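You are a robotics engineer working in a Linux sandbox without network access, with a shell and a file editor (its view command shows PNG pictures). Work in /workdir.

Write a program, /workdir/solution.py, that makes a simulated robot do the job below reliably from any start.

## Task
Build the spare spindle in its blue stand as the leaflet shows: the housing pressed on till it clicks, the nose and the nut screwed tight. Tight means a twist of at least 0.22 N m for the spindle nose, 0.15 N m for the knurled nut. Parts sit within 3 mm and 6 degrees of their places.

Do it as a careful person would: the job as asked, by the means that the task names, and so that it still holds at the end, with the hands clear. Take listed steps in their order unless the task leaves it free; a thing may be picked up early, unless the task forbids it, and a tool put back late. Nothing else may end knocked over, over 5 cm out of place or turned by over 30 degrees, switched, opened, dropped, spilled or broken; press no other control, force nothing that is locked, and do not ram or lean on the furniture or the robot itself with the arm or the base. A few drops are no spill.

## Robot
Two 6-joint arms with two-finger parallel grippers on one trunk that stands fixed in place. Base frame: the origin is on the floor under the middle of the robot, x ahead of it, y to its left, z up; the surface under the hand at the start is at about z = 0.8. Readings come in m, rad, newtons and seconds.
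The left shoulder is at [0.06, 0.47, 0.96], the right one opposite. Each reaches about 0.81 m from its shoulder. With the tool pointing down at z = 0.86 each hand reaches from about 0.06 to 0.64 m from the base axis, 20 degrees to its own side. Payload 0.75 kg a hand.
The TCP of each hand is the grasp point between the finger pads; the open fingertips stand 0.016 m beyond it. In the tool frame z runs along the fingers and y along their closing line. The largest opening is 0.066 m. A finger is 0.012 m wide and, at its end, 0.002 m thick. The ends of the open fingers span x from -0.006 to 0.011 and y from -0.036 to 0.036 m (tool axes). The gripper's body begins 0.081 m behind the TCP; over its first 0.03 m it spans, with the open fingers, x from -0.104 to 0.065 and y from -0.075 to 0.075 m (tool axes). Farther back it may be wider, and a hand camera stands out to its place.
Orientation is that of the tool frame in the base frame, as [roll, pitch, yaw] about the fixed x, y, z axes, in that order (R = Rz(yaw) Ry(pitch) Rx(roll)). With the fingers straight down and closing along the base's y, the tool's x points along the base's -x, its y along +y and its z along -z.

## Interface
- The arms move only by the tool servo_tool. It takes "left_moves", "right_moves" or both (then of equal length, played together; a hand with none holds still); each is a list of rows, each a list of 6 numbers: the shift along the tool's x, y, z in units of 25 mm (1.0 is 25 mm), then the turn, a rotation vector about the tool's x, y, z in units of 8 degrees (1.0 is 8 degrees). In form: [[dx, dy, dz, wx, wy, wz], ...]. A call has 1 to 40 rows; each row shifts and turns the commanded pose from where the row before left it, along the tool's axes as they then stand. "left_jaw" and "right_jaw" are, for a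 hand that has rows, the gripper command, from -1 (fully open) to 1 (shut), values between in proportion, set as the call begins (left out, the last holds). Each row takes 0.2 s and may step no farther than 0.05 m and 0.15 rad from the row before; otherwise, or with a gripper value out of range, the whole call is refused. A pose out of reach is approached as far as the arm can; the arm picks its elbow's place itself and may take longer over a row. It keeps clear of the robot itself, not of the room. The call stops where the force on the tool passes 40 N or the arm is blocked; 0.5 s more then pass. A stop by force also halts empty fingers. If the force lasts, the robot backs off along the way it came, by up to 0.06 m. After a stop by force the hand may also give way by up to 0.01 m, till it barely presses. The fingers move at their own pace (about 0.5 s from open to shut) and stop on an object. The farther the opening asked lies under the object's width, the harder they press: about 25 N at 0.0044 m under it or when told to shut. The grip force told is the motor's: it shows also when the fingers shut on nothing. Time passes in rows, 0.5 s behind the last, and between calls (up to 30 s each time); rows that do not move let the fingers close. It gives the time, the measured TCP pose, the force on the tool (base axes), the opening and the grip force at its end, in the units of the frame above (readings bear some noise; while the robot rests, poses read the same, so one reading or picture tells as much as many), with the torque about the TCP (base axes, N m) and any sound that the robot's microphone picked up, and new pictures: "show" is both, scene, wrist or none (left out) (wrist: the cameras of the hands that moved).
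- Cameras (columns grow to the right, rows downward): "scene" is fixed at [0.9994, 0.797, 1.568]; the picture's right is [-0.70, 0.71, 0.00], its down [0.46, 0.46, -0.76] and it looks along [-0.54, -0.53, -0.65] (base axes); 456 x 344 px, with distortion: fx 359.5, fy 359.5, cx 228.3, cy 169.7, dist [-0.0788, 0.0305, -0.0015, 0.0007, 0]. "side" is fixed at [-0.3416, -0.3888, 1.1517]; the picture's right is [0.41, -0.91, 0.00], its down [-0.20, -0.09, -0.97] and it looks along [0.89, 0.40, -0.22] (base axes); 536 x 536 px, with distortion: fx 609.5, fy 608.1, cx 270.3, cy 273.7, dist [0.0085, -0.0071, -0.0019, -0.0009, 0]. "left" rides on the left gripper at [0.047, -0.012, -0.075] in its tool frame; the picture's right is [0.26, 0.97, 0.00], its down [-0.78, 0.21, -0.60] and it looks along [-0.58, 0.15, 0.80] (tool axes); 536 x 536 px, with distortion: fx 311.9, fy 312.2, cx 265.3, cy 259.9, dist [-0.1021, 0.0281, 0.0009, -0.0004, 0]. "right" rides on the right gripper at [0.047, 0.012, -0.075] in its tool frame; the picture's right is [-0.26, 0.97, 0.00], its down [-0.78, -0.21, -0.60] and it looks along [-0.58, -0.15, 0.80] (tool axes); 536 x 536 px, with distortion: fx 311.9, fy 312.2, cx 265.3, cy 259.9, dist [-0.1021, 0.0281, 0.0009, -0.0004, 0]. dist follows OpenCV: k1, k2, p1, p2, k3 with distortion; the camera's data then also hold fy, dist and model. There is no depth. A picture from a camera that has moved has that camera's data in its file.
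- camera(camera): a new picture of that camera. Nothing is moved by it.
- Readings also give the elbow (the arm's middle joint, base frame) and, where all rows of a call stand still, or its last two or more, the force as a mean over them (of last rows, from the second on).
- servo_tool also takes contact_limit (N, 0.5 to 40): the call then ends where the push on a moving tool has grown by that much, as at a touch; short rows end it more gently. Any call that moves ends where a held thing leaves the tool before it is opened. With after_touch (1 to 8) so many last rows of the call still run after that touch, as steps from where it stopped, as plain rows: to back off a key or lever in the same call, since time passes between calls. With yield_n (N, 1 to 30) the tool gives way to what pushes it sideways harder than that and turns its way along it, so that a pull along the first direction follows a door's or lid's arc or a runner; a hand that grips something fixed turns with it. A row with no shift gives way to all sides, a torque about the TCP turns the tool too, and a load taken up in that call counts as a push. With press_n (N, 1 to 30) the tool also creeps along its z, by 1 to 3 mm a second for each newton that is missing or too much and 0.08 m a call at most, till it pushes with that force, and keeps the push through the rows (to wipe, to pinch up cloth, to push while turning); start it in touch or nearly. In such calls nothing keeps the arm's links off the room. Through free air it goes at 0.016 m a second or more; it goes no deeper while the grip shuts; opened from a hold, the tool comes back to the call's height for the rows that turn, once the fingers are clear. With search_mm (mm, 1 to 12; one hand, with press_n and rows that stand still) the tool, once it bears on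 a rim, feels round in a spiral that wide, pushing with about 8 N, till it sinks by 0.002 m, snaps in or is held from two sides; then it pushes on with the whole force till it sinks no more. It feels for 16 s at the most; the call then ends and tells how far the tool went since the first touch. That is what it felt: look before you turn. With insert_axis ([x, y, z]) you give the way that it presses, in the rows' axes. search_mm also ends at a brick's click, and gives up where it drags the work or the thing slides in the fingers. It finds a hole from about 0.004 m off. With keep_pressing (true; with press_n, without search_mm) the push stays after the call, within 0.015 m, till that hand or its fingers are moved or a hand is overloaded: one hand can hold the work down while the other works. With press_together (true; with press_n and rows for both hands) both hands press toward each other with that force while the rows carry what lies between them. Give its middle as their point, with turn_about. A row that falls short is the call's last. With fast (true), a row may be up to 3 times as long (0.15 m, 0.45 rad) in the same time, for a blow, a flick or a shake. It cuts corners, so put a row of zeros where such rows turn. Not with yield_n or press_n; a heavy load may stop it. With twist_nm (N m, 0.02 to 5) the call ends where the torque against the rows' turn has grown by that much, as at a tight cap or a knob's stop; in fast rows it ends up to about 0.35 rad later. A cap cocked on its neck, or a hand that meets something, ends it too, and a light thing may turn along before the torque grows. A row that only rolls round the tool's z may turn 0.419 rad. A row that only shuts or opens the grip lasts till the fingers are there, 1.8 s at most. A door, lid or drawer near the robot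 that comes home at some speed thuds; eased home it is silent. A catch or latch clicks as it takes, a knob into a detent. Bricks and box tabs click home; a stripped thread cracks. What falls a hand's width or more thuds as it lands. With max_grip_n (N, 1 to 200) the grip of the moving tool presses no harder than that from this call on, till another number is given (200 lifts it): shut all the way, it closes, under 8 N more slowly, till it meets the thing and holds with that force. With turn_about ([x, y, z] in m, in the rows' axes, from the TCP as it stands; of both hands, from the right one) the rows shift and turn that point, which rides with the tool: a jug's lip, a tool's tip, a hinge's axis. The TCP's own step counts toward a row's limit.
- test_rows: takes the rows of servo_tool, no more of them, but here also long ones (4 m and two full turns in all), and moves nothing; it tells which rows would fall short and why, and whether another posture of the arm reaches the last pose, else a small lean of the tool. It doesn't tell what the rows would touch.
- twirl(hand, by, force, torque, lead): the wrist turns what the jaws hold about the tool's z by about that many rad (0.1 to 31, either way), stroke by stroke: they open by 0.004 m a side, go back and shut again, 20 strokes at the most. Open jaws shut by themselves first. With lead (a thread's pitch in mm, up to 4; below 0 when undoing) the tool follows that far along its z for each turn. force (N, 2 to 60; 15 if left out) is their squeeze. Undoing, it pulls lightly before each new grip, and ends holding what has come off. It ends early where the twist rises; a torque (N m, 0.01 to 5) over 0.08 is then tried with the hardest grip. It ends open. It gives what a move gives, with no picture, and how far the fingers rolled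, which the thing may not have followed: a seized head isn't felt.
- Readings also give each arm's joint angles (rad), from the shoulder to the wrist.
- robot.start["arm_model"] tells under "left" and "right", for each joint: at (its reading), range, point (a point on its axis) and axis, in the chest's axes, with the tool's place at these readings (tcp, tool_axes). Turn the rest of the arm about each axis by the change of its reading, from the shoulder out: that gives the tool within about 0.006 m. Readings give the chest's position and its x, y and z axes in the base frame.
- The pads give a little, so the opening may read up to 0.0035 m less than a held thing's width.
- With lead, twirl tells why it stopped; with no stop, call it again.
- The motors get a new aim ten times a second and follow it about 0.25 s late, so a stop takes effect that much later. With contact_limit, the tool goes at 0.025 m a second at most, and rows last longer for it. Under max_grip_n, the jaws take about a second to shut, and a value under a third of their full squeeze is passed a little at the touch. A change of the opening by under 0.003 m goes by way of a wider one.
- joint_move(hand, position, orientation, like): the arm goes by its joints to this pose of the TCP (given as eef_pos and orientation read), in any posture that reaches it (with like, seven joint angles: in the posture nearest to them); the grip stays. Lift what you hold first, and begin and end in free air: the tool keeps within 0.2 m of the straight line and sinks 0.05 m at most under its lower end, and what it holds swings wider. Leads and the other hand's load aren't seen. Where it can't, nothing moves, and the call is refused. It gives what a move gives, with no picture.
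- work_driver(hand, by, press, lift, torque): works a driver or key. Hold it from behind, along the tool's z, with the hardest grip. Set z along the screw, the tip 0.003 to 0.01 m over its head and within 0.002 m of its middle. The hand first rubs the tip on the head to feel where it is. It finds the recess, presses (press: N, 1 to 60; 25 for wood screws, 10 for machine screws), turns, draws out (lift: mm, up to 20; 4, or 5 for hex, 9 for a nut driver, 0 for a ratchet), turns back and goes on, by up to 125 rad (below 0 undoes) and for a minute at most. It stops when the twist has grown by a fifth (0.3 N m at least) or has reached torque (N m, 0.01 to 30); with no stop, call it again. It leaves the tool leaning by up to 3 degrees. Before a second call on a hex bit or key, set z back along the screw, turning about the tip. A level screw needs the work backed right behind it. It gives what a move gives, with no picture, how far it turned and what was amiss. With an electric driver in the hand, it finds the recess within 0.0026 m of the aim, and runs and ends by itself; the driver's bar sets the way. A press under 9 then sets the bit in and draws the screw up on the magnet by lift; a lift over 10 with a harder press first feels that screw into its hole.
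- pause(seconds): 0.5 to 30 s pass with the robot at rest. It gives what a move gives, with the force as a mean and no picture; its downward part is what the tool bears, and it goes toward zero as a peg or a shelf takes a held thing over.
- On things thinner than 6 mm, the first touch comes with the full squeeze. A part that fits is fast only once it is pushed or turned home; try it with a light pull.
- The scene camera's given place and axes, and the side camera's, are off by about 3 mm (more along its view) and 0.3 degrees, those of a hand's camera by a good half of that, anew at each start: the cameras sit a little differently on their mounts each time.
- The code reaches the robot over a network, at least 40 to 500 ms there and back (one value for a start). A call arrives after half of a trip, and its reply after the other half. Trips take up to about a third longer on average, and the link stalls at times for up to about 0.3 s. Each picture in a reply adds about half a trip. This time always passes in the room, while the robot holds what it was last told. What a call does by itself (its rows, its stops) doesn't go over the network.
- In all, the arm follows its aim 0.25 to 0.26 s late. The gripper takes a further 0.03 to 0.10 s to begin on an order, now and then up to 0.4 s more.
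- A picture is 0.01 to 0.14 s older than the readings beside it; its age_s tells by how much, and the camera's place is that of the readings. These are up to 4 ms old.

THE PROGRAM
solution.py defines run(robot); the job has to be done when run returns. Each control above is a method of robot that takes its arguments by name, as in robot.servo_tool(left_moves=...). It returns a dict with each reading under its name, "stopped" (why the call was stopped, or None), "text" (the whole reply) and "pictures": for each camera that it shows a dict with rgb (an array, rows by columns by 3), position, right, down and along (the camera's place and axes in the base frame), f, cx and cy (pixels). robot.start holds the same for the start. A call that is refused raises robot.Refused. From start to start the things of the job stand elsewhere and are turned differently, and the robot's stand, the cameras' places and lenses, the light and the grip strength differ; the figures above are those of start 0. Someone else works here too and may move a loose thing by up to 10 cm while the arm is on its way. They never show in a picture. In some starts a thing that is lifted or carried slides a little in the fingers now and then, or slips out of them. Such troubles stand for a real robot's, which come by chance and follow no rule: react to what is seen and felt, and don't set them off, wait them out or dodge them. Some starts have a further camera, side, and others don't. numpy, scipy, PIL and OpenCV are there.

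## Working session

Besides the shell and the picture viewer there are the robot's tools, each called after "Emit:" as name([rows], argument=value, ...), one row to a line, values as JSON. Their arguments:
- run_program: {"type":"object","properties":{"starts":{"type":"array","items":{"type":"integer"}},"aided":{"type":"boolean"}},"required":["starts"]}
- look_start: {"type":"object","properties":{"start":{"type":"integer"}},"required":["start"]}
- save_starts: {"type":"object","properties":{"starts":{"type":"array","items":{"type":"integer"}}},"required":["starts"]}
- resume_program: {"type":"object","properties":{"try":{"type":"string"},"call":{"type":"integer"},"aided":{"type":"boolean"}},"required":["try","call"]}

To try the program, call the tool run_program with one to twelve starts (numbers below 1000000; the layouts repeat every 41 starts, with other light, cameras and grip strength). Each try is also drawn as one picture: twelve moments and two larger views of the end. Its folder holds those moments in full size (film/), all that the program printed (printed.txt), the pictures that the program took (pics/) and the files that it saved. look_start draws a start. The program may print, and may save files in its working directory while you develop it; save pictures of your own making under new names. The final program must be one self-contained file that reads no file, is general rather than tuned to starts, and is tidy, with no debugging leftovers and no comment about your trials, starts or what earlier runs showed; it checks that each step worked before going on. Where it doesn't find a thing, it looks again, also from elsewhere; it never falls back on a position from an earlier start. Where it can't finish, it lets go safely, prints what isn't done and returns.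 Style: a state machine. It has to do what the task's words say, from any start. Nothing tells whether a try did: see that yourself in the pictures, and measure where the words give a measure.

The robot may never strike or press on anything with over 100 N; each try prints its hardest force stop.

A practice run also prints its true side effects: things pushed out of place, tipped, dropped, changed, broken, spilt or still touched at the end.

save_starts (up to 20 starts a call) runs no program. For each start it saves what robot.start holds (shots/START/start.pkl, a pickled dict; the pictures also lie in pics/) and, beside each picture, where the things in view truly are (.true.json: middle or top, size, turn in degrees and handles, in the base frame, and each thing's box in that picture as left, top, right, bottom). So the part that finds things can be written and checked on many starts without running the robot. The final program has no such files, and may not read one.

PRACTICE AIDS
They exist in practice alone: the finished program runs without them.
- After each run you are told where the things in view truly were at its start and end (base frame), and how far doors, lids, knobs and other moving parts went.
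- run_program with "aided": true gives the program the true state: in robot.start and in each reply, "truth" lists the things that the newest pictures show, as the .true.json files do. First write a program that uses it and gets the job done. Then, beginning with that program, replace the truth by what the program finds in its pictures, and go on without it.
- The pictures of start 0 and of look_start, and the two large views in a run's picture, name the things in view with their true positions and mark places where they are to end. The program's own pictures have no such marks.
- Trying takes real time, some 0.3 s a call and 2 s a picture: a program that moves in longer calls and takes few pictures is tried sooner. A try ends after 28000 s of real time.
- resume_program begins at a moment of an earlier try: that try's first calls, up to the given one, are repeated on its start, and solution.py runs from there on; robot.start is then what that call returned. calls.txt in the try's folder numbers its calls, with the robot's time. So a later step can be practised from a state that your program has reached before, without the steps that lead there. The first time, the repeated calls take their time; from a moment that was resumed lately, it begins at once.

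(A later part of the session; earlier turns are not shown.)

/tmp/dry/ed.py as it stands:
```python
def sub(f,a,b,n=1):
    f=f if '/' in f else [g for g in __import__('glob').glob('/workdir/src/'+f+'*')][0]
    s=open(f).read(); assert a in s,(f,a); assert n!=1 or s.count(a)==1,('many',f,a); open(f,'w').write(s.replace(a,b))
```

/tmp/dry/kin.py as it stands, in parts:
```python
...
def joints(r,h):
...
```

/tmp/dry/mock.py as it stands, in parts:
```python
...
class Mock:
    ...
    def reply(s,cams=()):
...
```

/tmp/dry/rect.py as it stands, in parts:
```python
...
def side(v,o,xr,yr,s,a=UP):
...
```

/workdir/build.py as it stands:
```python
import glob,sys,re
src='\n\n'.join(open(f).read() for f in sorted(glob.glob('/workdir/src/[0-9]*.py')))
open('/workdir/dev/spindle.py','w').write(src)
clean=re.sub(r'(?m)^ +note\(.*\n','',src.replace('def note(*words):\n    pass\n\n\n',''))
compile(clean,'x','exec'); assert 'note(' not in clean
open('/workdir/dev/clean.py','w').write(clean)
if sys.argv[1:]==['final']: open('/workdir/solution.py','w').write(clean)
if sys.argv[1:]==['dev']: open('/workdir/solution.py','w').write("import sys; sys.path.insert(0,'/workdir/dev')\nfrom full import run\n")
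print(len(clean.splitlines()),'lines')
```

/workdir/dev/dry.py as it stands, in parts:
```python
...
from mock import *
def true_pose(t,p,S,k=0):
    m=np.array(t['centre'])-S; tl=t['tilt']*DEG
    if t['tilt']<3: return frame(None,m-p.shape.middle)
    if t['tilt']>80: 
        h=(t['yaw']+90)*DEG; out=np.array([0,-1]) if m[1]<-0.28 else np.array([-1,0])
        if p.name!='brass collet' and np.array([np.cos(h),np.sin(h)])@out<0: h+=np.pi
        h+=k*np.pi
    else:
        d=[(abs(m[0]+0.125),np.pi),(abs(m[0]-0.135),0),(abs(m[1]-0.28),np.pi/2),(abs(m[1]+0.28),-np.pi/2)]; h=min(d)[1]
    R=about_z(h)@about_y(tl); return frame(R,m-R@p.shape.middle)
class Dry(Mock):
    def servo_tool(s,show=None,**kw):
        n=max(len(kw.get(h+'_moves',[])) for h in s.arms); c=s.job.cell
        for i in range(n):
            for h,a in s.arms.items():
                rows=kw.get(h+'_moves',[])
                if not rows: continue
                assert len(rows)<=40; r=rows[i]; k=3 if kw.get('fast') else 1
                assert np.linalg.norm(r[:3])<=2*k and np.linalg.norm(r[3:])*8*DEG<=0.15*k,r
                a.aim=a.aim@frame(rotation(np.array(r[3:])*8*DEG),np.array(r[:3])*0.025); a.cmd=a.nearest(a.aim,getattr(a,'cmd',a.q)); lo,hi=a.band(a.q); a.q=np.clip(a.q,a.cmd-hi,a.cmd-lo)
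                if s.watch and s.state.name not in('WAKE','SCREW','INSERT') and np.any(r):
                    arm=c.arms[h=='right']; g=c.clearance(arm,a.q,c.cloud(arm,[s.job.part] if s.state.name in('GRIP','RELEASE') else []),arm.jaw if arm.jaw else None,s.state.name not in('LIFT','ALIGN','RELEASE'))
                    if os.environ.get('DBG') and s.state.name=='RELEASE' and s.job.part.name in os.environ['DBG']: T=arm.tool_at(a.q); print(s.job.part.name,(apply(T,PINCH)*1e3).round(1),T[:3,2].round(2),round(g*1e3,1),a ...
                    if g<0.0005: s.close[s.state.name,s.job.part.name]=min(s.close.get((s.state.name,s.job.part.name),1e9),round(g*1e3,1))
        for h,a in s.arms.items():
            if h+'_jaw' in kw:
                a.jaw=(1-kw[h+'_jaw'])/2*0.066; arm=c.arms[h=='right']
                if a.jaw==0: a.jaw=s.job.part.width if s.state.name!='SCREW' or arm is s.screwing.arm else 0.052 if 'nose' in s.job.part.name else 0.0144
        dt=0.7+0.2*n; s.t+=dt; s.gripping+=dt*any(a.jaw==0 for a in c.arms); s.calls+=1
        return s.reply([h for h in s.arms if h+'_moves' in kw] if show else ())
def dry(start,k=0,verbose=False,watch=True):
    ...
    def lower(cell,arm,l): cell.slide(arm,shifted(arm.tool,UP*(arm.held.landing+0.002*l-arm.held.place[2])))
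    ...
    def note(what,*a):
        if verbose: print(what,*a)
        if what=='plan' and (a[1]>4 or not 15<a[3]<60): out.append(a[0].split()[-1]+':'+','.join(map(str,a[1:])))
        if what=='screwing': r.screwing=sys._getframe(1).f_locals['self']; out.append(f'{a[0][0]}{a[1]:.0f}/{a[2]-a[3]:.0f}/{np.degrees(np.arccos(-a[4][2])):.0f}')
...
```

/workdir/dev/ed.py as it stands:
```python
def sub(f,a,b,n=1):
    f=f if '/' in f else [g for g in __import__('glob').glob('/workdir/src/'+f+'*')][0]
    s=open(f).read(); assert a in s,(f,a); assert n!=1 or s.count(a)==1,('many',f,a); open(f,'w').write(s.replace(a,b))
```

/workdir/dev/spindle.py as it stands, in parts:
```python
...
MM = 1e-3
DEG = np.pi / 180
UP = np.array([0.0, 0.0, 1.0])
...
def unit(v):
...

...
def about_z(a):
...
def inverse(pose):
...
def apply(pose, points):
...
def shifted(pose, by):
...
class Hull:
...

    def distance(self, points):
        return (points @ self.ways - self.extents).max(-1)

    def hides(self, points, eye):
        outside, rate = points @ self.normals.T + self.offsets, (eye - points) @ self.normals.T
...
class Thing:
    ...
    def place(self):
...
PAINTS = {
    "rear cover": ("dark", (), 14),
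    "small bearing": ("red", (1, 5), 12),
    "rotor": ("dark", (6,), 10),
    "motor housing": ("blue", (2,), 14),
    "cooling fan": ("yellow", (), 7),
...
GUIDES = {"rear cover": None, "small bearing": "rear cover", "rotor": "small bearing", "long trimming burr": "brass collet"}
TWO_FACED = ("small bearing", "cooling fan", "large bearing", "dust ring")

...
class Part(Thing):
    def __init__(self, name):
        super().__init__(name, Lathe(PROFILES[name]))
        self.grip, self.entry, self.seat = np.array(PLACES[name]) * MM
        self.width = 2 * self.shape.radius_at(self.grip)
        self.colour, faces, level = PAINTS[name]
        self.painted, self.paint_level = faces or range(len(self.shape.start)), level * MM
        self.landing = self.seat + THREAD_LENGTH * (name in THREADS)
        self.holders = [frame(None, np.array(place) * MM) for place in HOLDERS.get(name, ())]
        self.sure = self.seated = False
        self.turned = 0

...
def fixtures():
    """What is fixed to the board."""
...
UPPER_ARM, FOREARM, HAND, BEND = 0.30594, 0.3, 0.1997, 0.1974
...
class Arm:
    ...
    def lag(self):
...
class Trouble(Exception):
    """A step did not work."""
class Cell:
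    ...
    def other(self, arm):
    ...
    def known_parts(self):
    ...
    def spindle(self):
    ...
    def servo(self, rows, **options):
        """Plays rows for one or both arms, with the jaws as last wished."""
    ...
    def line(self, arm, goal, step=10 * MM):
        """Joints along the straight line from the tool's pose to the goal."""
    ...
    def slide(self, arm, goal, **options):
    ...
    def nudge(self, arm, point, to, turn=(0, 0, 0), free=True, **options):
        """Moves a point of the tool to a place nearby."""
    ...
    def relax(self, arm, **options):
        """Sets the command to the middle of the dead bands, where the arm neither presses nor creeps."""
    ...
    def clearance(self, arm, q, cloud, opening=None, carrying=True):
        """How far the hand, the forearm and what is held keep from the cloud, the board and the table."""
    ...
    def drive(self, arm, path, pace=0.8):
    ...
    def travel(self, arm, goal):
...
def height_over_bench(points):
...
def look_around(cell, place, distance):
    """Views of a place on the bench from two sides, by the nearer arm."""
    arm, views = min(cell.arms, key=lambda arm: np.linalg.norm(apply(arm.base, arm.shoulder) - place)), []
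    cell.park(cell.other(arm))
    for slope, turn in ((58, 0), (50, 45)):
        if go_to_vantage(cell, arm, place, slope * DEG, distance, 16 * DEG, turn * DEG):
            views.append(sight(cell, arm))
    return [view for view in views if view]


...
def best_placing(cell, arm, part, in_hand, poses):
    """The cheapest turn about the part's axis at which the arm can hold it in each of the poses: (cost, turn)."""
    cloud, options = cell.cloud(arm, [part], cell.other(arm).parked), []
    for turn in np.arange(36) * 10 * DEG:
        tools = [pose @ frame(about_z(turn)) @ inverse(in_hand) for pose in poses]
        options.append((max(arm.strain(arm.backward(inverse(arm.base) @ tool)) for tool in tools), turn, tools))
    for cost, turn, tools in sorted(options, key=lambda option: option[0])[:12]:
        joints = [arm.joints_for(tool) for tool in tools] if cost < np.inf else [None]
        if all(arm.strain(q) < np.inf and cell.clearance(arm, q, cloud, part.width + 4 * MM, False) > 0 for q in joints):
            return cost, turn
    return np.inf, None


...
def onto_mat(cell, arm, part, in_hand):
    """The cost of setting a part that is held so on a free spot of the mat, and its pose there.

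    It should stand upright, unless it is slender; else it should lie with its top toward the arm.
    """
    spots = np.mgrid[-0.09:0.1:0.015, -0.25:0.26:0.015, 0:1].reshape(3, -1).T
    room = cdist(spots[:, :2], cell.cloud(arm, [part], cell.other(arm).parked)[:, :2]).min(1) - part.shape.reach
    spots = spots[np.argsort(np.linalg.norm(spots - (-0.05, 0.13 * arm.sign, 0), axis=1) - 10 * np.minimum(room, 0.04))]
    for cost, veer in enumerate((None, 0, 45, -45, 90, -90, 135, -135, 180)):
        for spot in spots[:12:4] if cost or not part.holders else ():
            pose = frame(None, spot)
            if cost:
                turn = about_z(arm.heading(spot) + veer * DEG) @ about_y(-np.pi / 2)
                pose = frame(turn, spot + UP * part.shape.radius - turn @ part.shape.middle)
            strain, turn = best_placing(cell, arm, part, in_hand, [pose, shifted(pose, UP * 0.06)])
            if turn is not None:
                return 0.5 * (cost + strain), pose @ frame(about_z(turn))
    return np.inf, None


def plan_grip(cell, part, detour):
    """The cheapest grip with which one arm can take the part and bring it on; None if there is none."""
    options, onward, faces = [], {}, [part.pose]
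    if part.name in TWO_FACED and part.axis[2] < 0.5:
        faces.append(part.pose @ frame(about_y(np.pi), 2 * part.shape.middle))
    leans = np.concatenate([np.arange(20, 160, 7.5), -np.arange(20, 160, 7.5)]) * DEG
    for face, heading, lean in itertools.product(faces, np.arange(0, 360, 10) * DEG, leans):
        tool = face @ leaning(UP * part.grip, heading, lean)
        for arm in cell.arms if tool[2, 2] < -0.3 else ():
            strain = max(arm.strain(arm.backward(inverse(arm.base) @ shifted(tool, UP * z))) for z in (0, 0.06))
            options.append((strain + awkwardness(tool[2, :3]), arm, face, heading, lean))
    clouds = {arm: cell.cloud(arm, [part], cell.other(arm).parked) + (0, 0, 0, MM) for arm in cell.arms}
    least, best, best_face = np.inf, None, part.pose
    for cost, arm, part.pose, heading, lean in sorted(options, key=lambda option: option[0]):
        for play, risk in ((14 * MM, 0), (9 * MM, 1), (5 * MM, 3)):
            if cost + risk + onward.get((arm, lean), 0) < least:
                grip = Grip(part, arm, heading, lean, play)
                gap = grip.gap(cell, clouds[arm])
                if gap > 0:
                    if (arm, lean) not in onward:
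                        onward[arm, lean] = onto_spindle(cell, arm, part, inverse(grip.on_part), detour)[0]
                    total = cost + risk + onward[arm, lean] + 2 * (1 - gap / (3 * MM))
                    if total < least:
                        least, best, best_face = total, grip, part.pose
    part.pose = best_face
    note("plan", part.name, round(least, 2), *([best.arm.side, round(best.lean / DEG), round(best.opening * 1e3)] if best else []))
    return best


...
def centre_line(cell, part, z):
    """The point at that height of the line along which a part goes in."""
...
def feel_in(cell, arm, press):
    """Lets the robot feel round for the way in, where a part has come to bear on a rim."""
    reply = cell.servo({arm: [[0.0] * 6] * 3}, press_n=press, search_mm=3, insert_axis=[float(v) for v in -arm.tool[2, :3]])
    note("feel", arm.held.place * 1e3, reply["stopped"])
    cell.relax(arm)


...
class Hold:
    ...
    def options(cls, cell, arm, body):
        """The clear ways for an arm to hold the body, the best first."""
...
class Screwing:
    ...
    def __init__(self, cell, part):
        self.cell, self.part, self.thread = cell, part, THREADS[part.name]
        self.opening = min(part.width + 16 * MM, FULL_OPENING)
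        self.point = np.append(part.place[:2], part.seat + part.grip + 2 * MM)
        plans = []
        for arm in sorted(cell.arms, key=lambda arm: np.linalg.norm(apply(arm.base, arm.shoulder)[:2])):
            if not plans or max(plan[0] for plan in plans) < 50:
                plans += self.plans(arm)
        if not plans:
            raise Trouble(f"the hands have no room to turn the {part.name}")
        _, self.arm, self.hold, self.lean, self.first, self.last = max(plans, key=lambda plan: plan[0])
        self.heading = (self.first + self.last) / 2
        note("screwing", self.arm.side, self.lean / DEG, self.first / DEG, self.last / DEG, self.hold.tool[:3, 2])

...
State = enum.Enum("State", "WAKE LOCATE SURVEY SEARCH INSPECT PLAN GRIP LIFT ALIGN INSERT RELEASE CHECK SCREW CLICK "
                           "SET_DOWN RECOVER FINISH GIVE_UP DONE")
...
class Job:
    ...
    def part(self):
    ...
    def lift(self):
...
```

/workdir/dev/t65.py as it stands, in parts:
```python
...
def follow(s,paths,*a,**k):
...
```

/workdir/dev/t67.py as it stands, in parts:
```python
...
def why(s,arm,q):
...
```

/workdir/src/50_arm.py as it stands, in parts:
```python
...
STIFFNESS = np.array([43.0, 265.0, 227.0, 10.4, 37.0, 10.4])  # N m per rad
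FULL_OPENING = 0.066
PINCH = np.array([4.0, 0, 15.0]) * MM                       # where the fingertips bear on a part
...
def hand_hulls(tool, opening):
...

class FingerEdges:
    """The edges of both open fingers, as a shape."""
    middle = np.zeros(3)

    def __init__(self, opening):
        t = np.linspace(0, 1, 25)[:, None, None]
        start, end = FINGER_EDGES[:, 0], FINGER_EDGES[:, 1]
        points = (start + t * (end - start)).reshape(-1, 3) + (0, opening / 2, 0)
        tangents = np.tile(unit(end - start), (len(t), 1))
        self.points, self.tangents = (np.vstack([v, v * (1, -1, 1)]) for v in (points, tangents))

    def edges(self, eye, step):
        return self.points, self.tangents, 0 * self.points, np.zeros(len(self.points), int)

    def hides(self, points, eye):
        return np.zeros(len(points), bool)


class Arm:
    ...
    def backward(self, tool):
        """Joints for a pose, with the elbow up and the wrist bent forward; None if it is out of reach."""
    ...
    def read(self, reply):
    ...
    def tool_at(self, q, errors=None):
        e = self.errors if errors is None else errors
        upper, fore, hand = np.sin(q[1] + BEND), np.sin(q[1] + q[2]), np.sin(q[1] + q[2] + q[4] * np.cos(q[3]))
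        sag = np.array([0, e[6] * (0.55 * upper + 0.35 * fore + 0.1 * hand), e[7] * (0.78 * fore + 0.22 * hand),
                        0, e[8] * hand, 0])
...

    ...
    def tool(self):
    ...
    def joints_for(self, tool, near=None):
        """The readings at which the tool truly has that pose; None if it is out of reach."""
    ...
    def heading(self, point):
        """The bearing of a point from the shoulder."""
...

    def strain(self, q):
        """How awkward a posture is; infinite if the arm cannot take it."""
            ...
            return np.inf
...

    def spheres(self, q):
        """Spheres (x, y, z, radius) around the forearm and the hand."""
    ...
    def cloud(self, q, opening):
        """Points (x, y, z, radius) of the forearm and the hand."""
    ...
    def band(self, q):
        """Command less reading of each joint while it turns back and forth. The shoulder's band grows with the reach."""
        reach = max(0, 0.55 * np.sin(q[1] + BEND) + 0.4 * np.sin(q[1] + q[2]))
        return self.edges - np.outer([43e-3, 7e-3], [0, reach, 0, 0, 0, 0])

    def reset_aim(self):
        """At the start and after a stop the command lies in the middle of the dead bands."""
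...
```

```bash
cd /workdir/dev; python - <<'E'
from ed import sub
sub('50','''    def strain(self, q):''','''    def toil(self, q, mass):
        """How hard it is to lead a mass finely there: far out, the elbow is coarse and the shoulder can barely lift."""
        if self.strain(q) == np.inf:
            return np.inf
        load = outreach(q) @ (OWN_MOMENTS + mass * np.array([UPPER_ARM, FOREARM, HAND]))
        return (max(1.05 - q[2], 0) / 0.2) ** 2 + (max(load - 0.94, 0) / 0.1) ** 2

    def strain(self, q):''')
sub('50','''        upper, fore, hand = np.sin(q[1] + BEND), np.sin(q[1] + q[2]), np.sin(q[1] + q[2] + q[4] * np.cos(q[3]))
''','''        upper, fore, hand = outreach(q)
''')
sub('50','''class FingerEdges:''','''def outreach(q):
    """The sines of the angles at which the upper arm, the forearm and the hand stand from the vertical."""
    return np.sin([q[1] + BEND, q[1] + q[2], q[1] + q[2] + q[4] * np.cos(q[3])])


class FingerEdges:''')
sub('50','''FULL_OPENING = 0.066''','''OWN_MOMENTS = np.array([0.605, 0.35, 0.08])                 # on the shoulder, of each link when level, kg m
FULL_OPENING = 0.066''')
sub('50','''        reach = max(0, 0.55 * np.sin(q[1] + BEND) + 0.4 * np.sin(q[1] + q[2]))
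''','''        reach = max(0, outreach(q) @ (0.55, 0.4, 0))
''')
sub('30','''TWO_FACED =''','''MASSES = {"rear cover": 0.07, "rotor": 0.24, "motor housing": 0.33, "spindle nose": 0.1}
TWO_FACED =''')
sub('30','''        self.colour, faces, level = PAINTS[name]''','''        self.mass = MASSES.get(name, 0.02)
        self.colour, faces, level = PAINTS[name]''')
sub('70','''        options.append((max(arm.strain(arm.backward(inverse(arm.base) @ tool)) for tool in tools), turn, tools))
''','''        joints = [arm.backward(inverse(arm.base) @ tool) for tool in tools]
        options.append((max(arm.strain(q) + arm.toil(q, part.mass) for q in joints), turn, tools))
''')
sub('70','''            strain = max(arm.strain(arm.backward(inverse(arm.base) @ shifted(tool, UP * z))) for z in (0, 0.06))
''','''            joints = [arm.backward(inverse(arm.base) @ shifted(tool, UP * z)) for z in (0, 0.06)]
            strain = max(arm.strain(q) for q in joints) + 2.5 * arm.toil(joints[0], part.mass)
''')
sub('70','''    It should stand upright, unless it is slender; else it should lie with its top toward the arm.
    """
''','''    The spot should also suit the arm that is nearer to the spindle. The part should stand upright, unless it is
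    slender; else it should lie with its top toward that arm.
    """
    heir = min(cell.arms, key=lambda other: other.distance(np.zeros(3)) - 0.05 * (other is arm))
''')
sub('70','''    spots = spots[np.argsort(np.linalg.norm(spots - (-0.05, 0.13 * arm.sign, 0), axis=1) - 10 * np.minimum(room, 0.04))]
''','''    far = np.maximum(np.maximum(arm.distance(spots) - 0.04, heir.distance(spots)), 0.54)
    spots = spots[np.argsort(4 * far + np.linalg.norm(spots - (-0.05, 0.13 * heir.sign, 0), axis=1) - 10 * np.minimum(room, 0.04))]
''')
sub('70','about_z(arm.heading(spot) + veer * DEG)','about_z(heir.heading(spot) + veer * DEG)')
sub('50','''    def toil(self''','''    def distance(self, points):
        return np.linalg.norm((points - apply(self.base, self.shoulder))[..., :2], axis=-1)

    def toil(self''')
sub('80','key=lambda arm: np.linalg.norm(apply(arm.base, arm.shoulder)[:2])):','key=lambda arm: arm.distance(self.point)):')
sub('68','key=lambda arm: np.linalg.norm(apply(arm.base, arm.shoulder) - place)), []','key=lambda arm: arm.distance(place)), []')
sub('70','''    note("feel", arm.held.place * 1e3, reply["stopped"])
''','''    note("feel", arm.held.place * 1e3, reply["stopped"])
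    arm.reset_aim()
''')
s=open('dry.py').read()
s=s.replace('''        if what=='plan' and (a[1]>4 or not 15<a[3]<60): out.append(a[0].split()[-1]+':'+','.join(map(str,a[1:])))''','''        if what=='plan' and (a[1]>5 or not 15<a[3]<60): out.append(a[0].split()[-1]+':'+','.join(map(str,a[1:])))
        if what=='gripped' or what=='glide' and a[0]==0.3:
            arm=r.job.arm; p=r.job.part; L=outreach(arm.q)@(OWN_MOMENTS+p.mass*np.array([UPPER_ARM,FOREARM,HAND]))
            if L>1.0 or arm.q[2]<0.9: out.append(f'<{what[:2]} {p.name.split()[-1]} {arm.side[0]} L{L:.2f} q{arm.q[2]:.2f}>')
        if what=='state' and a[0]=='SET_DOWN': out.append('SD:'+r.job.part.name.split()[-1]+str(r.job.visits[State.SET_DOWN]))''')
open('dry.py','w').write(s)
E
cd ..; python build.py dev; cd dev; timeout 560 python dry.py 3 10 13 24 20 21 17 31
```

```text
2269 lines
3: left 0 sim 974 grip 409 cpu 90 nose:5.07,right,50,66 <gr bearing r L0.90 q0.87> <gl rotor l L1.01 q1.06> <gl nose r L0.96 q0.86> l38/90/90 SD:ring1 SD:nut1 l38/38/100 {('SET_DOWN', 'dust ring'): np.float64(-1.7), ('SET_DOWN', 'knurled nut'): np.float64(-1.1)}
10: left 0 sim 854 grip 365 cpu 87 r17/105/90 collet:5.79,right,58,26 r24/120/100 {('GRIP', 'brass collet'): np.float64(0.4), ('RELEASE', 'brass collet'): np.float64(-14.8), ('GRIP', 'long trimming burr'): np.float64(-14.8)}
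13: left 0 sim 905 grip 386 cpu 96 rotor:9.11,left,58,43 <gr rotor l L1.03 q1.24> <gl rotor l L1.11 q0.90> <gr housing r L1.02 q1.35> r17/105/90 nut:5.25,right,-72,39 SD:nut1 nut:5.45,right,-72,39 r17/180/100 {('GRIP', 'rotor'): np.float64(-2.1), ('SET_DOWN', 'knurled nut'): np.float64(-0.8)}
24: left 0 sim 869 grip 364 cpu 94 l31/105/80 l31/90/90 {('GRIP', 'dust ring'): np.float64(0.3)}
20: left 0 sim 959 grip 392 cpu 124 SD:bearing1 SD:nose1 l17/135/90 <gl burr r L0.89 q0.90> l24/120/90 {('GRIP', 'small bearing'): np.float64(-0.3), ('SET_DOWN', 'large bearing'): np.float64(-1.7), ('SET_DOWN', 'spindle nose'): np.float64(-1.7), ('GRIP', 'dust ring'): np.float64(0.1)}
21: left 0 sim 938 grip 388 cpu 113 rotor:7.85,left,58,43 <gr rotor l L1.01 q1.30> <gl rotor l L1.09 q0.98> housing:7.82,left,42,66 <gr housing l L1.05 q1.33> SD:housing1 r17/142/90 r24/135/100 {('GRIP', 'rotor'): np.float64(-5.6), ('SET_DOWN', 'motor housing'): np.float64(-2.5)}
17: left 0 sim 1026 grip 421 cpu 109 <gl rotor l L1.01 q1.06> <gl housing l L1.02 q0.97> SD:bearing1 SD:nose1 l38/90/90 r46/30/100 {('SET_DOWN', 'large bearing'): np.float64(-1.1), ('SET_DOWN', 'spindle nose'): np.float64(-1.6)}
31: left 0 sim 954 grip 396 cpu 108 <gl rotor l L1.05 q0.98> housing:7.22,left,42,66 <gr housing l L1.03 q1.39> SD:housing1 <gr housing r L1.01 q1.46> r24/120/90 nut:6.12,right,-95,39 SD:nut1 nut:4.65,right,-65,39 r31/97/90 {('GRIP', 'rotor'): np.float64(-5.0), ('SET_DOWN', 'motor housing'): np.float64(-1.5), ('SET_DOWN', 'knurled nut'): np.float64(-1.0)}
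```

```bash
cd /workdir/dev; cat t67.py; python - <<'E'
s=open('dry.py').read()
s=s.replace('''                    if g<0.0005: s.close''','''                    if g<-0.002 and os.environ.get('WHY') and s.state.name!='SET_DOWN': print(s.state.name,s.job.part.name,h,round(g*1e3,1),(apply(arm.tool_at(a.q),PINCH)*1e3).round(),arm.tool_at(a.q)[:3,2].round(2),[f.name for f in __import__('traceback').extract_stack()][-7:-2],why(c,arm,a.q,arm.jaw or None))
                    if g<0.0005: s.close''')
s=s.replace("def true_pose(","""def why(c,arm,q,opening):
    o=[]; tool=arm.tool_at(q); other=c.other(arm)
    for k,hull in enumerate(hand_hulls(tool,opening or max(arm.opening,arm.jaw))):
        o.append((height_over_bench(apply(hull.pose,hull.shape.corners)),hull.name,k,'bench'))
        for t in c.fixtures[3:]+c.known_parts():
            if t is not arm.held: o.append((hull.shape.distance(apply(inverse(hull.pose)@t.pose,t.shape.cloud)).min(),hull.name,k,t.name))
    sp=arm.spheres(q); o+=[((h.distance(sp[:,:3])-sp[:,3]).min(),'sphere',k,'furniture') for k,h in enumerate(c.furniture)]
    return [(round(x[0]*1e3,1),*x[1:]) for x in sorted(o)[:2]]
def true_pose(""").replace('round(g*1e3,1))\n','float(round(g*1e3,1)))\n')
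open('dry.py','w').write(s)
E
WHY=1 timeout 560 python dry.py 21 10 | sed 's/np.float64//g' | cut -c1-260
```

```text
from devtools import *
def why(s,arm,q):
    cloud=s.cloud(arm); tool=arm.tool_at(q); out=[]
    for k,hull in enumerate(hand_hulls(tool,max(arm.opening,arm.jaw))):
        d=hull.shape.distance(apply(inverse(hull.pose),cloud[:,:3]))-cloud[:,3]
        out+=[(height_over_bench(apply(hull.pose,hull.shape.corners)),f'hull{k} bench'),(d.min(),f'hull{k} cloud {(cloud[d.argmin(),:3]*1e3).round()}')]
    sp=arm.spheres(q)
    for k,h in enumerate(s.furniture):
        d=h.distance(sp[:,:3])-sp[:,3]; out.append((d.min(),f'furn{k} sphere{d.argmin()} {(sp[d.argmin()]*1e3).round()}'))
    return [(round(float(a)*1e3,1),b) for a,b in sorted(out)[:3]]
if __name__=='__main__':
  for k in (0,1):
    s,arm,goal=pickle.load(open(f'/workdir/ckpt/route{k}.pkl','rb'))
    print(why(s,arm,arm.q),why(s,arm,goal)); print('tool',arm.tool[:3,2],arm.tool[:3,3]*1e3,'wrist',apply(arm.base,arm.links(arm.q)[2][3])*1e3,'elbow',apply(arm.base,arm.links(arm.q)[2][2])*1e3)
    for t in np.linspace(0,1,6): print('  ',t,why(s,arm,arm.q+(goal-arm.q)*t)[:2])
    print('park',s.way_to(arm,arm.parked))
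21: left 0 sim 938 grip 388 cpu 79 rotor:7.85,left,58,43 <gr rotor l L1.01 q1.30> <gl rotor l L1.09 q0.98> housing:7.82,left,42,66 <gr housing l L1.05 q1.33> SD:housing1 r17/142/90 r24/135/100 {('GRIP', 'rotor'): -5.6, ('SET_DOWN', 'motor housing'): -2.5}
GRIP rotor left -3.1 [ 82. 238. 161.] [ 0.83  0.18 -0.53] ['take', 'come_down', 'travel', 'drive', 'follow'] [((-3.1), 'sphere', 1, 'furniture'), ((4.6), 'finger', 0, 'rotor')]
GRIP rotor left -5.6 [ 86. 242. 169.] [ 0.84  0.2  -0.5 ] ['take', 'come_down', 'travel', 'drive', 'follow'] [((-5.6), 'sphere', 1, 'furniture'), ((8.1), 'finger', 0, 'rotor')]
GRIP rotor left -2.7 [ 86. 242. 168.] [ 0.84  0.2  -0.5 ] ['grip', 'take', 'come_down', 'drive', 'follow'] [((-2.7), 'sphere', 1, 'furniture'), ((7.2), 'finger', 0, 'rotor')]
10: left 0 sim 854 grip 365 cpu 82 r17/105/90 collet:5.79,right,58,26 r24/120/100 {('GRIP', 'brass collet'): 0.4, ('RELEASE', 'brass collet'): -14.8, ('GRIP', 'long trimming burr'): -14.8}
```

```bash
cd /workdir/dev; python - <<'E'
from ed import sub
sub('70','for height in (0, 0.02, 0.06):','for height in (0, 0.02, 0.06, 0.1):')
E
cd ..; python build.py dev; cd dev; WHY=1 PYTHONUNBUFFERED=1 timeout 560 python dry.py 21 10 | sed 's/np.float64//g' | cut -c1-260
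```

```text
2269 lines
GRIP rotor left -2.2 [ 82. 238. 162.] [ 0.83  0.18 -0.53] ['take', 'come_down', 'travel', 'drive', 'follow'] [((-2.2), 'sphere', 1, 'furniture'), ((4.5), 'finger', 0, 'rotor')]
GRIP rotor left -4.6 [ 86. 242. 169.] [ 0.84  0.2  -0.5 ] ['take', 'come_down', 'travel', 'drive', 'follow'] [((-4.6), 'sphere', 1, 'furniture'), ((8.3), 'finger', 0, 'rotor')]
GRIP rotor left -2.7 [ 86. 242. 168.] [ 0.84  0.2  -0.5 ] ['grip', 'take', 'come_down', 'drive', 'follow'] [((-2.7), 'sphere', 1, 'furniture'), ((7.4), 'finger', 0, 'rotor')]
RELEASE brass collet right -4.0 [ 11. -17. 211.] [-0.41  0.74 -0.54] ['step', 'release', 'let_go', 'slide', 'follow'] [((-4.0), 'sphere', 0, 'furniture'), ((21.5), 'finger', 1, 'brass collet')]
RELEASE brass collet right -6.7 [ 14. -23. 218.] [-0.41  0.74 -0.54] ['step', 'release', 'let_go', 'slide', 'follow'] [((-6.7), 'sphere', 0, 'furniture'), ((29.4), 'finger', 1, 'brass collet')]
RELEASE brass collet right -9.4 [ 17. -30. 224.] [-0.41  0.74 -0.54] ['step', 'release', 'let_go', 'slide', 'follow'] [((-9.4), 'sphere', 0, 'furniture'), ((38.8), 'finger', 1, 'brass collet')]
RELEASE brass collet right -12.1 [ 21. -36. 231.] [-0.41  0.74 -0.54] ['step', 'release', 'let_go', 'slide', 'follow'] [((-12.1), 'sphere', 0, 'furniture'), ((48.2), 'finger', 0, 'brass collet')]
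RELEASE brass collet right -14.8 [ 24. -42. 237.] [-0.41  0.74 -0.54] ['step', 'release', 'let_go', 'slide', 'follow'] [((-14.8), 'sphere', 0, 'furniture'), ((57.6), 'finger', 0, 'brass collet')]
GRIP long trimming burr right -14.8 [ 24. -42. 237.] [-0.41  0.74 -0.54] ['take', 'come_down', 'travel', 'drive', 'follow'] [((-14.8), 'sphere', 0, 'furniture'), ((58.6), 'finger', 1, 'brass collet')]
GRIP long trimming burr right -6.6 [ 13. -48. 263.] [-0.41  0.74 -0.54] ['take', 'come_down', 'travel', 'drive', 'follow'] [((-6.6), 'sphere', 0, 'furniture'), ((74.4), 'finger', 0, 'brass collet')]
GRIP long trimming burr right -2.4 [  1. -56. 291.] [-0.41  0.74 -0.54] ['take', 'come_down', 'travel', 'drive', 'follow'] [((-2.4), 'sphere', 0, 'furniture'), ((81.6), 'sphere', 2, 'furniture')]
21: left 0 sim 974 grip 401 cpu 92 cover:5.52,left,-28,66 SD:cover1 rotor:7.85,left,58,43 <gr rotor l L1.01 q1.30> <gl rotor l L1.09 q0.98> housing:7.82,left,42,66 <gr housing l L1.05 q1.33> SD:housing1 r17/142/90 r24/135/100 {('SET_DOWN', 'rear cover'): -1.0,
10: left 0 sim 854 grip 365 cpu 81 r17/105/90 collet:5.79,right,58,26 r24/120/100 {('GRIP', 'brass collet'): 0.4, ('RELEASE', 'brass collet'): -14.8, ('GRIP', 'long trimming burr'): -14.8}
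```

```bash
cd /workdir/dev; python - <<'E'
from ed import sub
sub('70','for height in (0, 0.02, 0.06, 0.1):','for height in (0, 0.02, 0.06):')
sub('70','''    cell.slide(arm, shifted(arm.tool, -unit(arm.tool[:3, 2] * (1, 1, 0)) * 50 * MM + UP * 45 * MM), pace=0.4)
''','''    away, cloud = -unit(arm.tool[:3, 2] * (1, 1, 0)), cell.cloud(arm)
    paths = [cell.line(arm, shifted(arm.tool, (back * away + up * UP) * MM)) for back, up in ((50, 45), (50, 15), (20, 45), (0, 45))]
    cell.follow({arm: max(paths, key=lambda path: min(cell.clearance(arm, path[-1], cloud), 3 * MM))}, pace=0.4)
''')
sub('60','''        goal = arm.joints_for(tool)
        self.travel(arm, goal if goal is None else goal - np.array([0, 0.06, 0.03, 0, -0.09, 0]))
        self.drive(arm, [goal], pace=0.3)
''','''        goal, cloud = arm.joints_for(tool), self.cloud(arm)
        if goal is None:
            raise Trouble(f"the {arm.side} arm cannot reach so far")
        points = [goal - share * np.array([0, 0.06, 0.03, 0, -0.09, 0]) for share in (1, 0.7, 0.4)]
        self.travel(arm, max(points, key=lambda q: min(self.clearance(arm, q, cloud), 3 * MM)))
        self.drive(arm, [goal], pace=0.3)
''')
E
cd ..; python build.py dev; cd dev; (WHY=1 PYTHONUNBUFFERED=1 timeout 3000 python dry.py $(seq 0 40) > ../ckpt/dry_all.txt 2>&1 &) ; echo "{'resume':'$(ls /workdir/runs/049_start106/ck/234_*INSERT.pkl)','exp':'/workdir/dev/e_feel.py'}" > cfg.txt; cat > e_feel.py <<'E'
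arm=job.arm
def show(t): d.p(t,arm.q.round(3),'lag',(arm.lag()*1e3).round(),'band',*(arm.band(arm.q)*1e3).round(),(arm.held.place*1e3).round(1),arm.force,cell.latched)
show('start')
lower(cell,arm,True); show('lowered')
reply = cell.servo({arm: [[0.0] * 6] * 3}, press_n=6, search_mm=3, insert_axis=[float(v) for v in -arm.tool[2, :3]])
d.p(reply['stopped'],reply['text'][-300:]); arm.reset_aim(); show('felt')
cell.servo({arm: [[0.0] * 6] * 3}); show('still')
cell.relax(arm); show('relaxed')
for k in range(6):
    cell.nudge(arm,arm.in_hand[:3,3],centre_line(cell,arm.held,arm.held.place[2]+4*MM)); show('up')
E
```

```text
2274 lines
```

Emit:
resume_program(try="049_start106", call=234)

```text
start 106: the program ran to its end; ended at 529 s after 14 calls; force stops 0; side effects: sp bearing front is still touched; picture: runs/050_start106/film.png
truly, at the start (base frame, m): rear cover middle [0.372, 0.145, 0.823], turned -35.0 degrees; small bearing middle [0.364, 0.24, 0.813], turned -79.0 degrees; rotor middle [0.575, 0.265, 0.89], turned -90.0 degrees; cooling fan middle [0.536, 0.156, 0.815], turned -16.0 degrees; large bearing middle [0.514, -0.134, 0.816], turned 39.0 degrees; dust ring middle [0.354, -0.132, 0.804], turned 146.0 degrees; brass collet middle [0.42, -0.246, 0.809], turned -29.0 degrees; long trimming burr middle [0.585, -0.18, 0.835], turned -90.0 degrees; motor housing middle [0.39, 0.057, 0.847], turned -179.0 degrees; spindle nose middle [0.524, -0.264, 0.823], turned 106.0 degrees; knurled nut middle [0.523, -0.083, 0.821], turned -102.0 degrees; spindle build stand middle [0.495, 0.04, 0.826], turned -90.0 degrees; spindle kit board middle [0.5, 0.04, 0.82], turned -90.0 degrees; toggle clamp lever middle [0.729, -0.047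, 0.917], turned to -0.0 degrees (shut 0.0, open 62.0)
truly, at the end (base frame, m): rear cover middle [0.495, 0.04, 0.848], turned -56.0 degrees; small bearing middle [0.495, 0.04, 0.861], turned 72.0 degrees; rotor middle [0.495, 0.04, 0.917], turned -163.0 degrees; cooling fan middle [0.495, 0.04, 0.932], turned -38.0 degrees; large bearing middle [0.494, 0.039, 1.021], turned 107.0 degrees; dust ring middle [0.354, -0.132, 0.804], turned 146.0 degrees; brass collet middle [0.42, -0.246, 0.809], turned -29.0 degrees; long trimming burr middle [0.585, -0.18, 0.835], turned -90.0 degrees; motor housing middle [0.495, 0.04, 0.892], turned -160.0 degrees; spindle nose middle [0.524, -0.264, 0.823], turned 106.0 degrees; knurled nut middle [0.523, -0.083, 0.821], turned -102.0 degrees; spindle build stand middle [0.495, 0.04, 0.826], turned -90.0 degrees; spindle kit board middle [0.5, 0.04, 0.82], turned -90.0 degrees; toggle clamp lever middle [0.729, -0.047, 0.917], turned to -0.0 degrees (shut 0.0, open 62.0); black router burr middle [0.79, 0.231, 0.85], turned 0.0 degrees; toggle clamp arm middle [0.868, -0.047, 0.916], turned to 0.0 degrees (shut -1.0, open 100.0)
truly, parts that move: toggle clamp lever turns from 0 (shut) to 62 (open) degrees: -0 at the start, -0 to -0 on the way, -0 at the end; toggle clamp arm turns from -1 (shut) to 100 (open) degrees: 0 at the start, 0 to 0 on the way, 0 at the end
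resumed INSERT [np.float64(0.0059), np.float64(0.0031)]
left: 6 sim 529 real 27 calls 14
```

```bash
cd /workdir; cut -c1-250 runs/050_start106/notes.txt; cat ckpt/dry_all.txt | cut -c1-300
```

```text
[234] start [ 0.89  0.68  0.85 -0.08  0.87 -0.02] lag [  1. -26. -10.   1.   1.  -6.] band [ -4. -57. -31.   4.  -0.  -9.] [ -0. -13. -11.  10.   8.  -4.] [  0.2   0.3 185.6] [3.4 3.1 5.6] True
[235] lower [0.3 0.2] 185.6 [0.1 0.4] [0.8 2.1 3.2] True
[236] lower [0.4 0.5] 185.6 [-0.   0.3] [3.6 5.4 6.1] True
[237] lower [0.9 1.2] 185.5 [-0.2  0.1] [5.4 5.5 7.6] True
[238] lower [0.1 1. ] 185.3 [-0.2 -0.1] [4.9 5.1 9.2] True
[239] lowered [ 0.9   0.67  0.87 -0.08  0.84 -0.01] lag [ -3. -35. -22.  11.   6. -12.] band [ -4. -57. -31.   4.  -0.  -9.] [ -0. -13. -11.  10.   8.  -4.] [  0.1   1.4 185.4] [2.3 4.1 2.2] True
[240] stopped in row 3 (right hand): it sank and bears again, or is held from two sides; the commanded pose is now the measured one 967]
the right tool went since the first touch: [0.0018, 0.0016, -0.0052]
chest position: [-0.0, -0.0, 0.9599]
chest axes: [[1.0, 0.0, 0.0], [0.0, 1.0, 0.0], [0.0, 0.0, 1.0]]
stopped in row 3 (right hand): it sank and bears again, or is held from two sides; the commanded pose is now the measured one
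[240] felt [ 0.89  0.66  0.93 -0.08  0.77 -0.01] lag [  0. -28.  -7.  -0.  -2.   0.] band [ -2. -50. -17.  -3.  -6.  -2.] [ 2. -6.  2.  3.  2.  2.] [  2.7   3.7 180.6] [-0.4 -0.4  0.9] True
[241] still [ 0.89  0.66  0.93 -0.08  0.77 -0.01] lag [ -0. -27. -10.   5.   1.  -0.] band [ -2. -50. -17.  -3.  -6.  -2.] [ 2. -6.  2.  3.  2.  2.] [  3.3   3.2 180.6] [-0.1 -0.3 -0.1] True
[242] relaxed [ 0.89  0.66  0.93 -0.08  0.77 -0.01] lag [  0. -28.  -7.  -0.  -2.   0.] band [ -2. -50. -17.  -3.  -6.  -2.] [ 2. -6.  2.  3.  2.  2.] [  3.3   3.2 180.7] [-3.5 -2.9 -1.9] True
[243] up [ 0.9   0.65  0.94 -0.09  0.79 -0.01] lag [  1. -54.  -3.   1.   3.  -0.] band [ -2. -54. -21.  -3.  -5.  -2.] [ 2. -9. -2.  3.  3.  2.] [ -0.1   0.2 180.5] [6.6 7.7 0.3] True
[244] up [ 0.9   0.65  0.93 -0.09  0.8  -0.  ] lag [  1. -35. -24.   3.  -2.  -3.] band [ -2. -54. -24.  -3.  -8.  -3.] [ 2. -9. -4.  3. -2.  2.] [ -1.1  -0.7 183.2] [-3.6 -4.5 -6.9] True
[245] up [ 0.9   0.65  0.91 -0.08  0.81 -0.01] lag [ -1. -28. -12.   4.  -2.  -0.] band [ -2. -54. -13.  -3.  -8.  -1.] [ 2. -9.  3.  3. -2.  3.] [  1.3   1.5 192.3] [-4.6 -5.5 -2.4] True
[246] up [ 0.9   0.65  0.89 -0.09  0.83 -0.01] lag [  2. -34. -27.   3.   8.   0.] band [ -2. -54. -26.  -3.  -2.  -1.] [ 2. -9. -6.  3.  7.  3.] [ -0.2  -0.1 193.7] [-2.7 -3.4 -3.4] True
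[247] up [ 0.9   0.65  0.87 -0.09  0.84 -0.01] lag [  2. -32. -21.   5.   4.  -1.] band [ -2. -54. -22.  -2.  -4.  -1.] [ 2. -9. -3.  4.  4.  3.] [  0.3   0.5 200. ] [-3.2 -3.6 -3.7] True
[248] up [ 0.9   0.65  0.86 -0.08  0.86 -0.01] lag [  2. -30. -23.   4.   3.  -2.] band [ -2. -54. -23.  -2.  -5.  -2.] [ 2. -9. -4.  4.  3.  3.] [ -0.4  -0.  205. ] [-3.8 -4.5 -2.9] True
0: left 0 sim 822 grip 360 cpu 91 r17/105/90 r24/120/100 {}
1: left 0 sim 880 grip 385 cpu 123 bearing:6.94,left,42,30 r17/105/90 collet:10.15,right,88,21 SD:collet1 collet:7.88,right,-72,26 r24/120/100 {('GRIP', 'small bearing'): 0.4, ('RELEASE', 'small bearing'): 0.0, ('GRIP', 'brass collet'): -1.8, ('SET_DOWN', 'brass collet'): -1.2}
ALIGN knurled nut right -2.8 [  3.  -7. 260.] [-0.31  0.85 -0.42] ['step', 'align', 'come_down', 'drive', 'follow'] [(np.float64(-2.8), 'sphere', 0, 'furniture'), (np.float64(30.5), 'finger', 0, 'long trimming burr')]
ALIGN knurled nut right -2.7 [  4.  -7. 256.] [-0.31  0.85 -0.42] ['step', 'align', 'glide_in', 'step', 'nudge'] [(np.float64(-2.7), 'sphere', 0, 'furniture'), (np.float64(27.1), 'finger', 0, 'long trimming burr')]
2: left 0 sim 826 grip 357 cpu 112 r17/105/90 nut:5.54,right,-65,39 r24/120/100 {('ALIGN', 'knurled nut'): -2.8}
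3: left 0 sim 974 grip 409 cpu 126 nose:5.07,right,50,66 <gr bearing r L0.90 q0.87> <gl rotor l L1.01 q1.06> <gl nose r L0.96 q0.86> l38/90/90 SD:ring1 SD:nut1 l38/38/100 {('SET_DOWN', 'dust ring'): -1.7, ('SET_DOWN', 'knurled nut'): -1.1}
4: left 0 sim 857 grip 363 cpu 113 bearing:4.73,right,-58,39 oneeye:small bearing <gl rotor l L1.02 q1.10> r17/120/90 r17/180/100 {('RELEASE', 'small bearing'): -0.7}
5: left 0 sim 817 grip 357 cpu 79 bearing:6.97,left,20,34 <gr bearing l L0.89 q0.82> r17/105/90 r24/120/100 {('GRIP', 'spindle nose'): -1.2, ('LIFT', 'spindle nose'): 0.3}
6: left 0 sim 819 grip 358 cpu 92 r17/105/90 r24/120/100 {}
7: left 0 sim 800 grip 354 cpu 75 r17/105/90 r24/120/100 {}
8: left 0 sim 813 grip 356 cpu 82 r24/112/80 r24/120/100 {}
9: left 0 sim 810 grip 354 cpu 82 <gl housing l L1.02 q1.08> r17/150/90 r24/135/100 {}
```

```bash
cd /workdir; rm dev/cfg.txt
```

```text
(no output)
```

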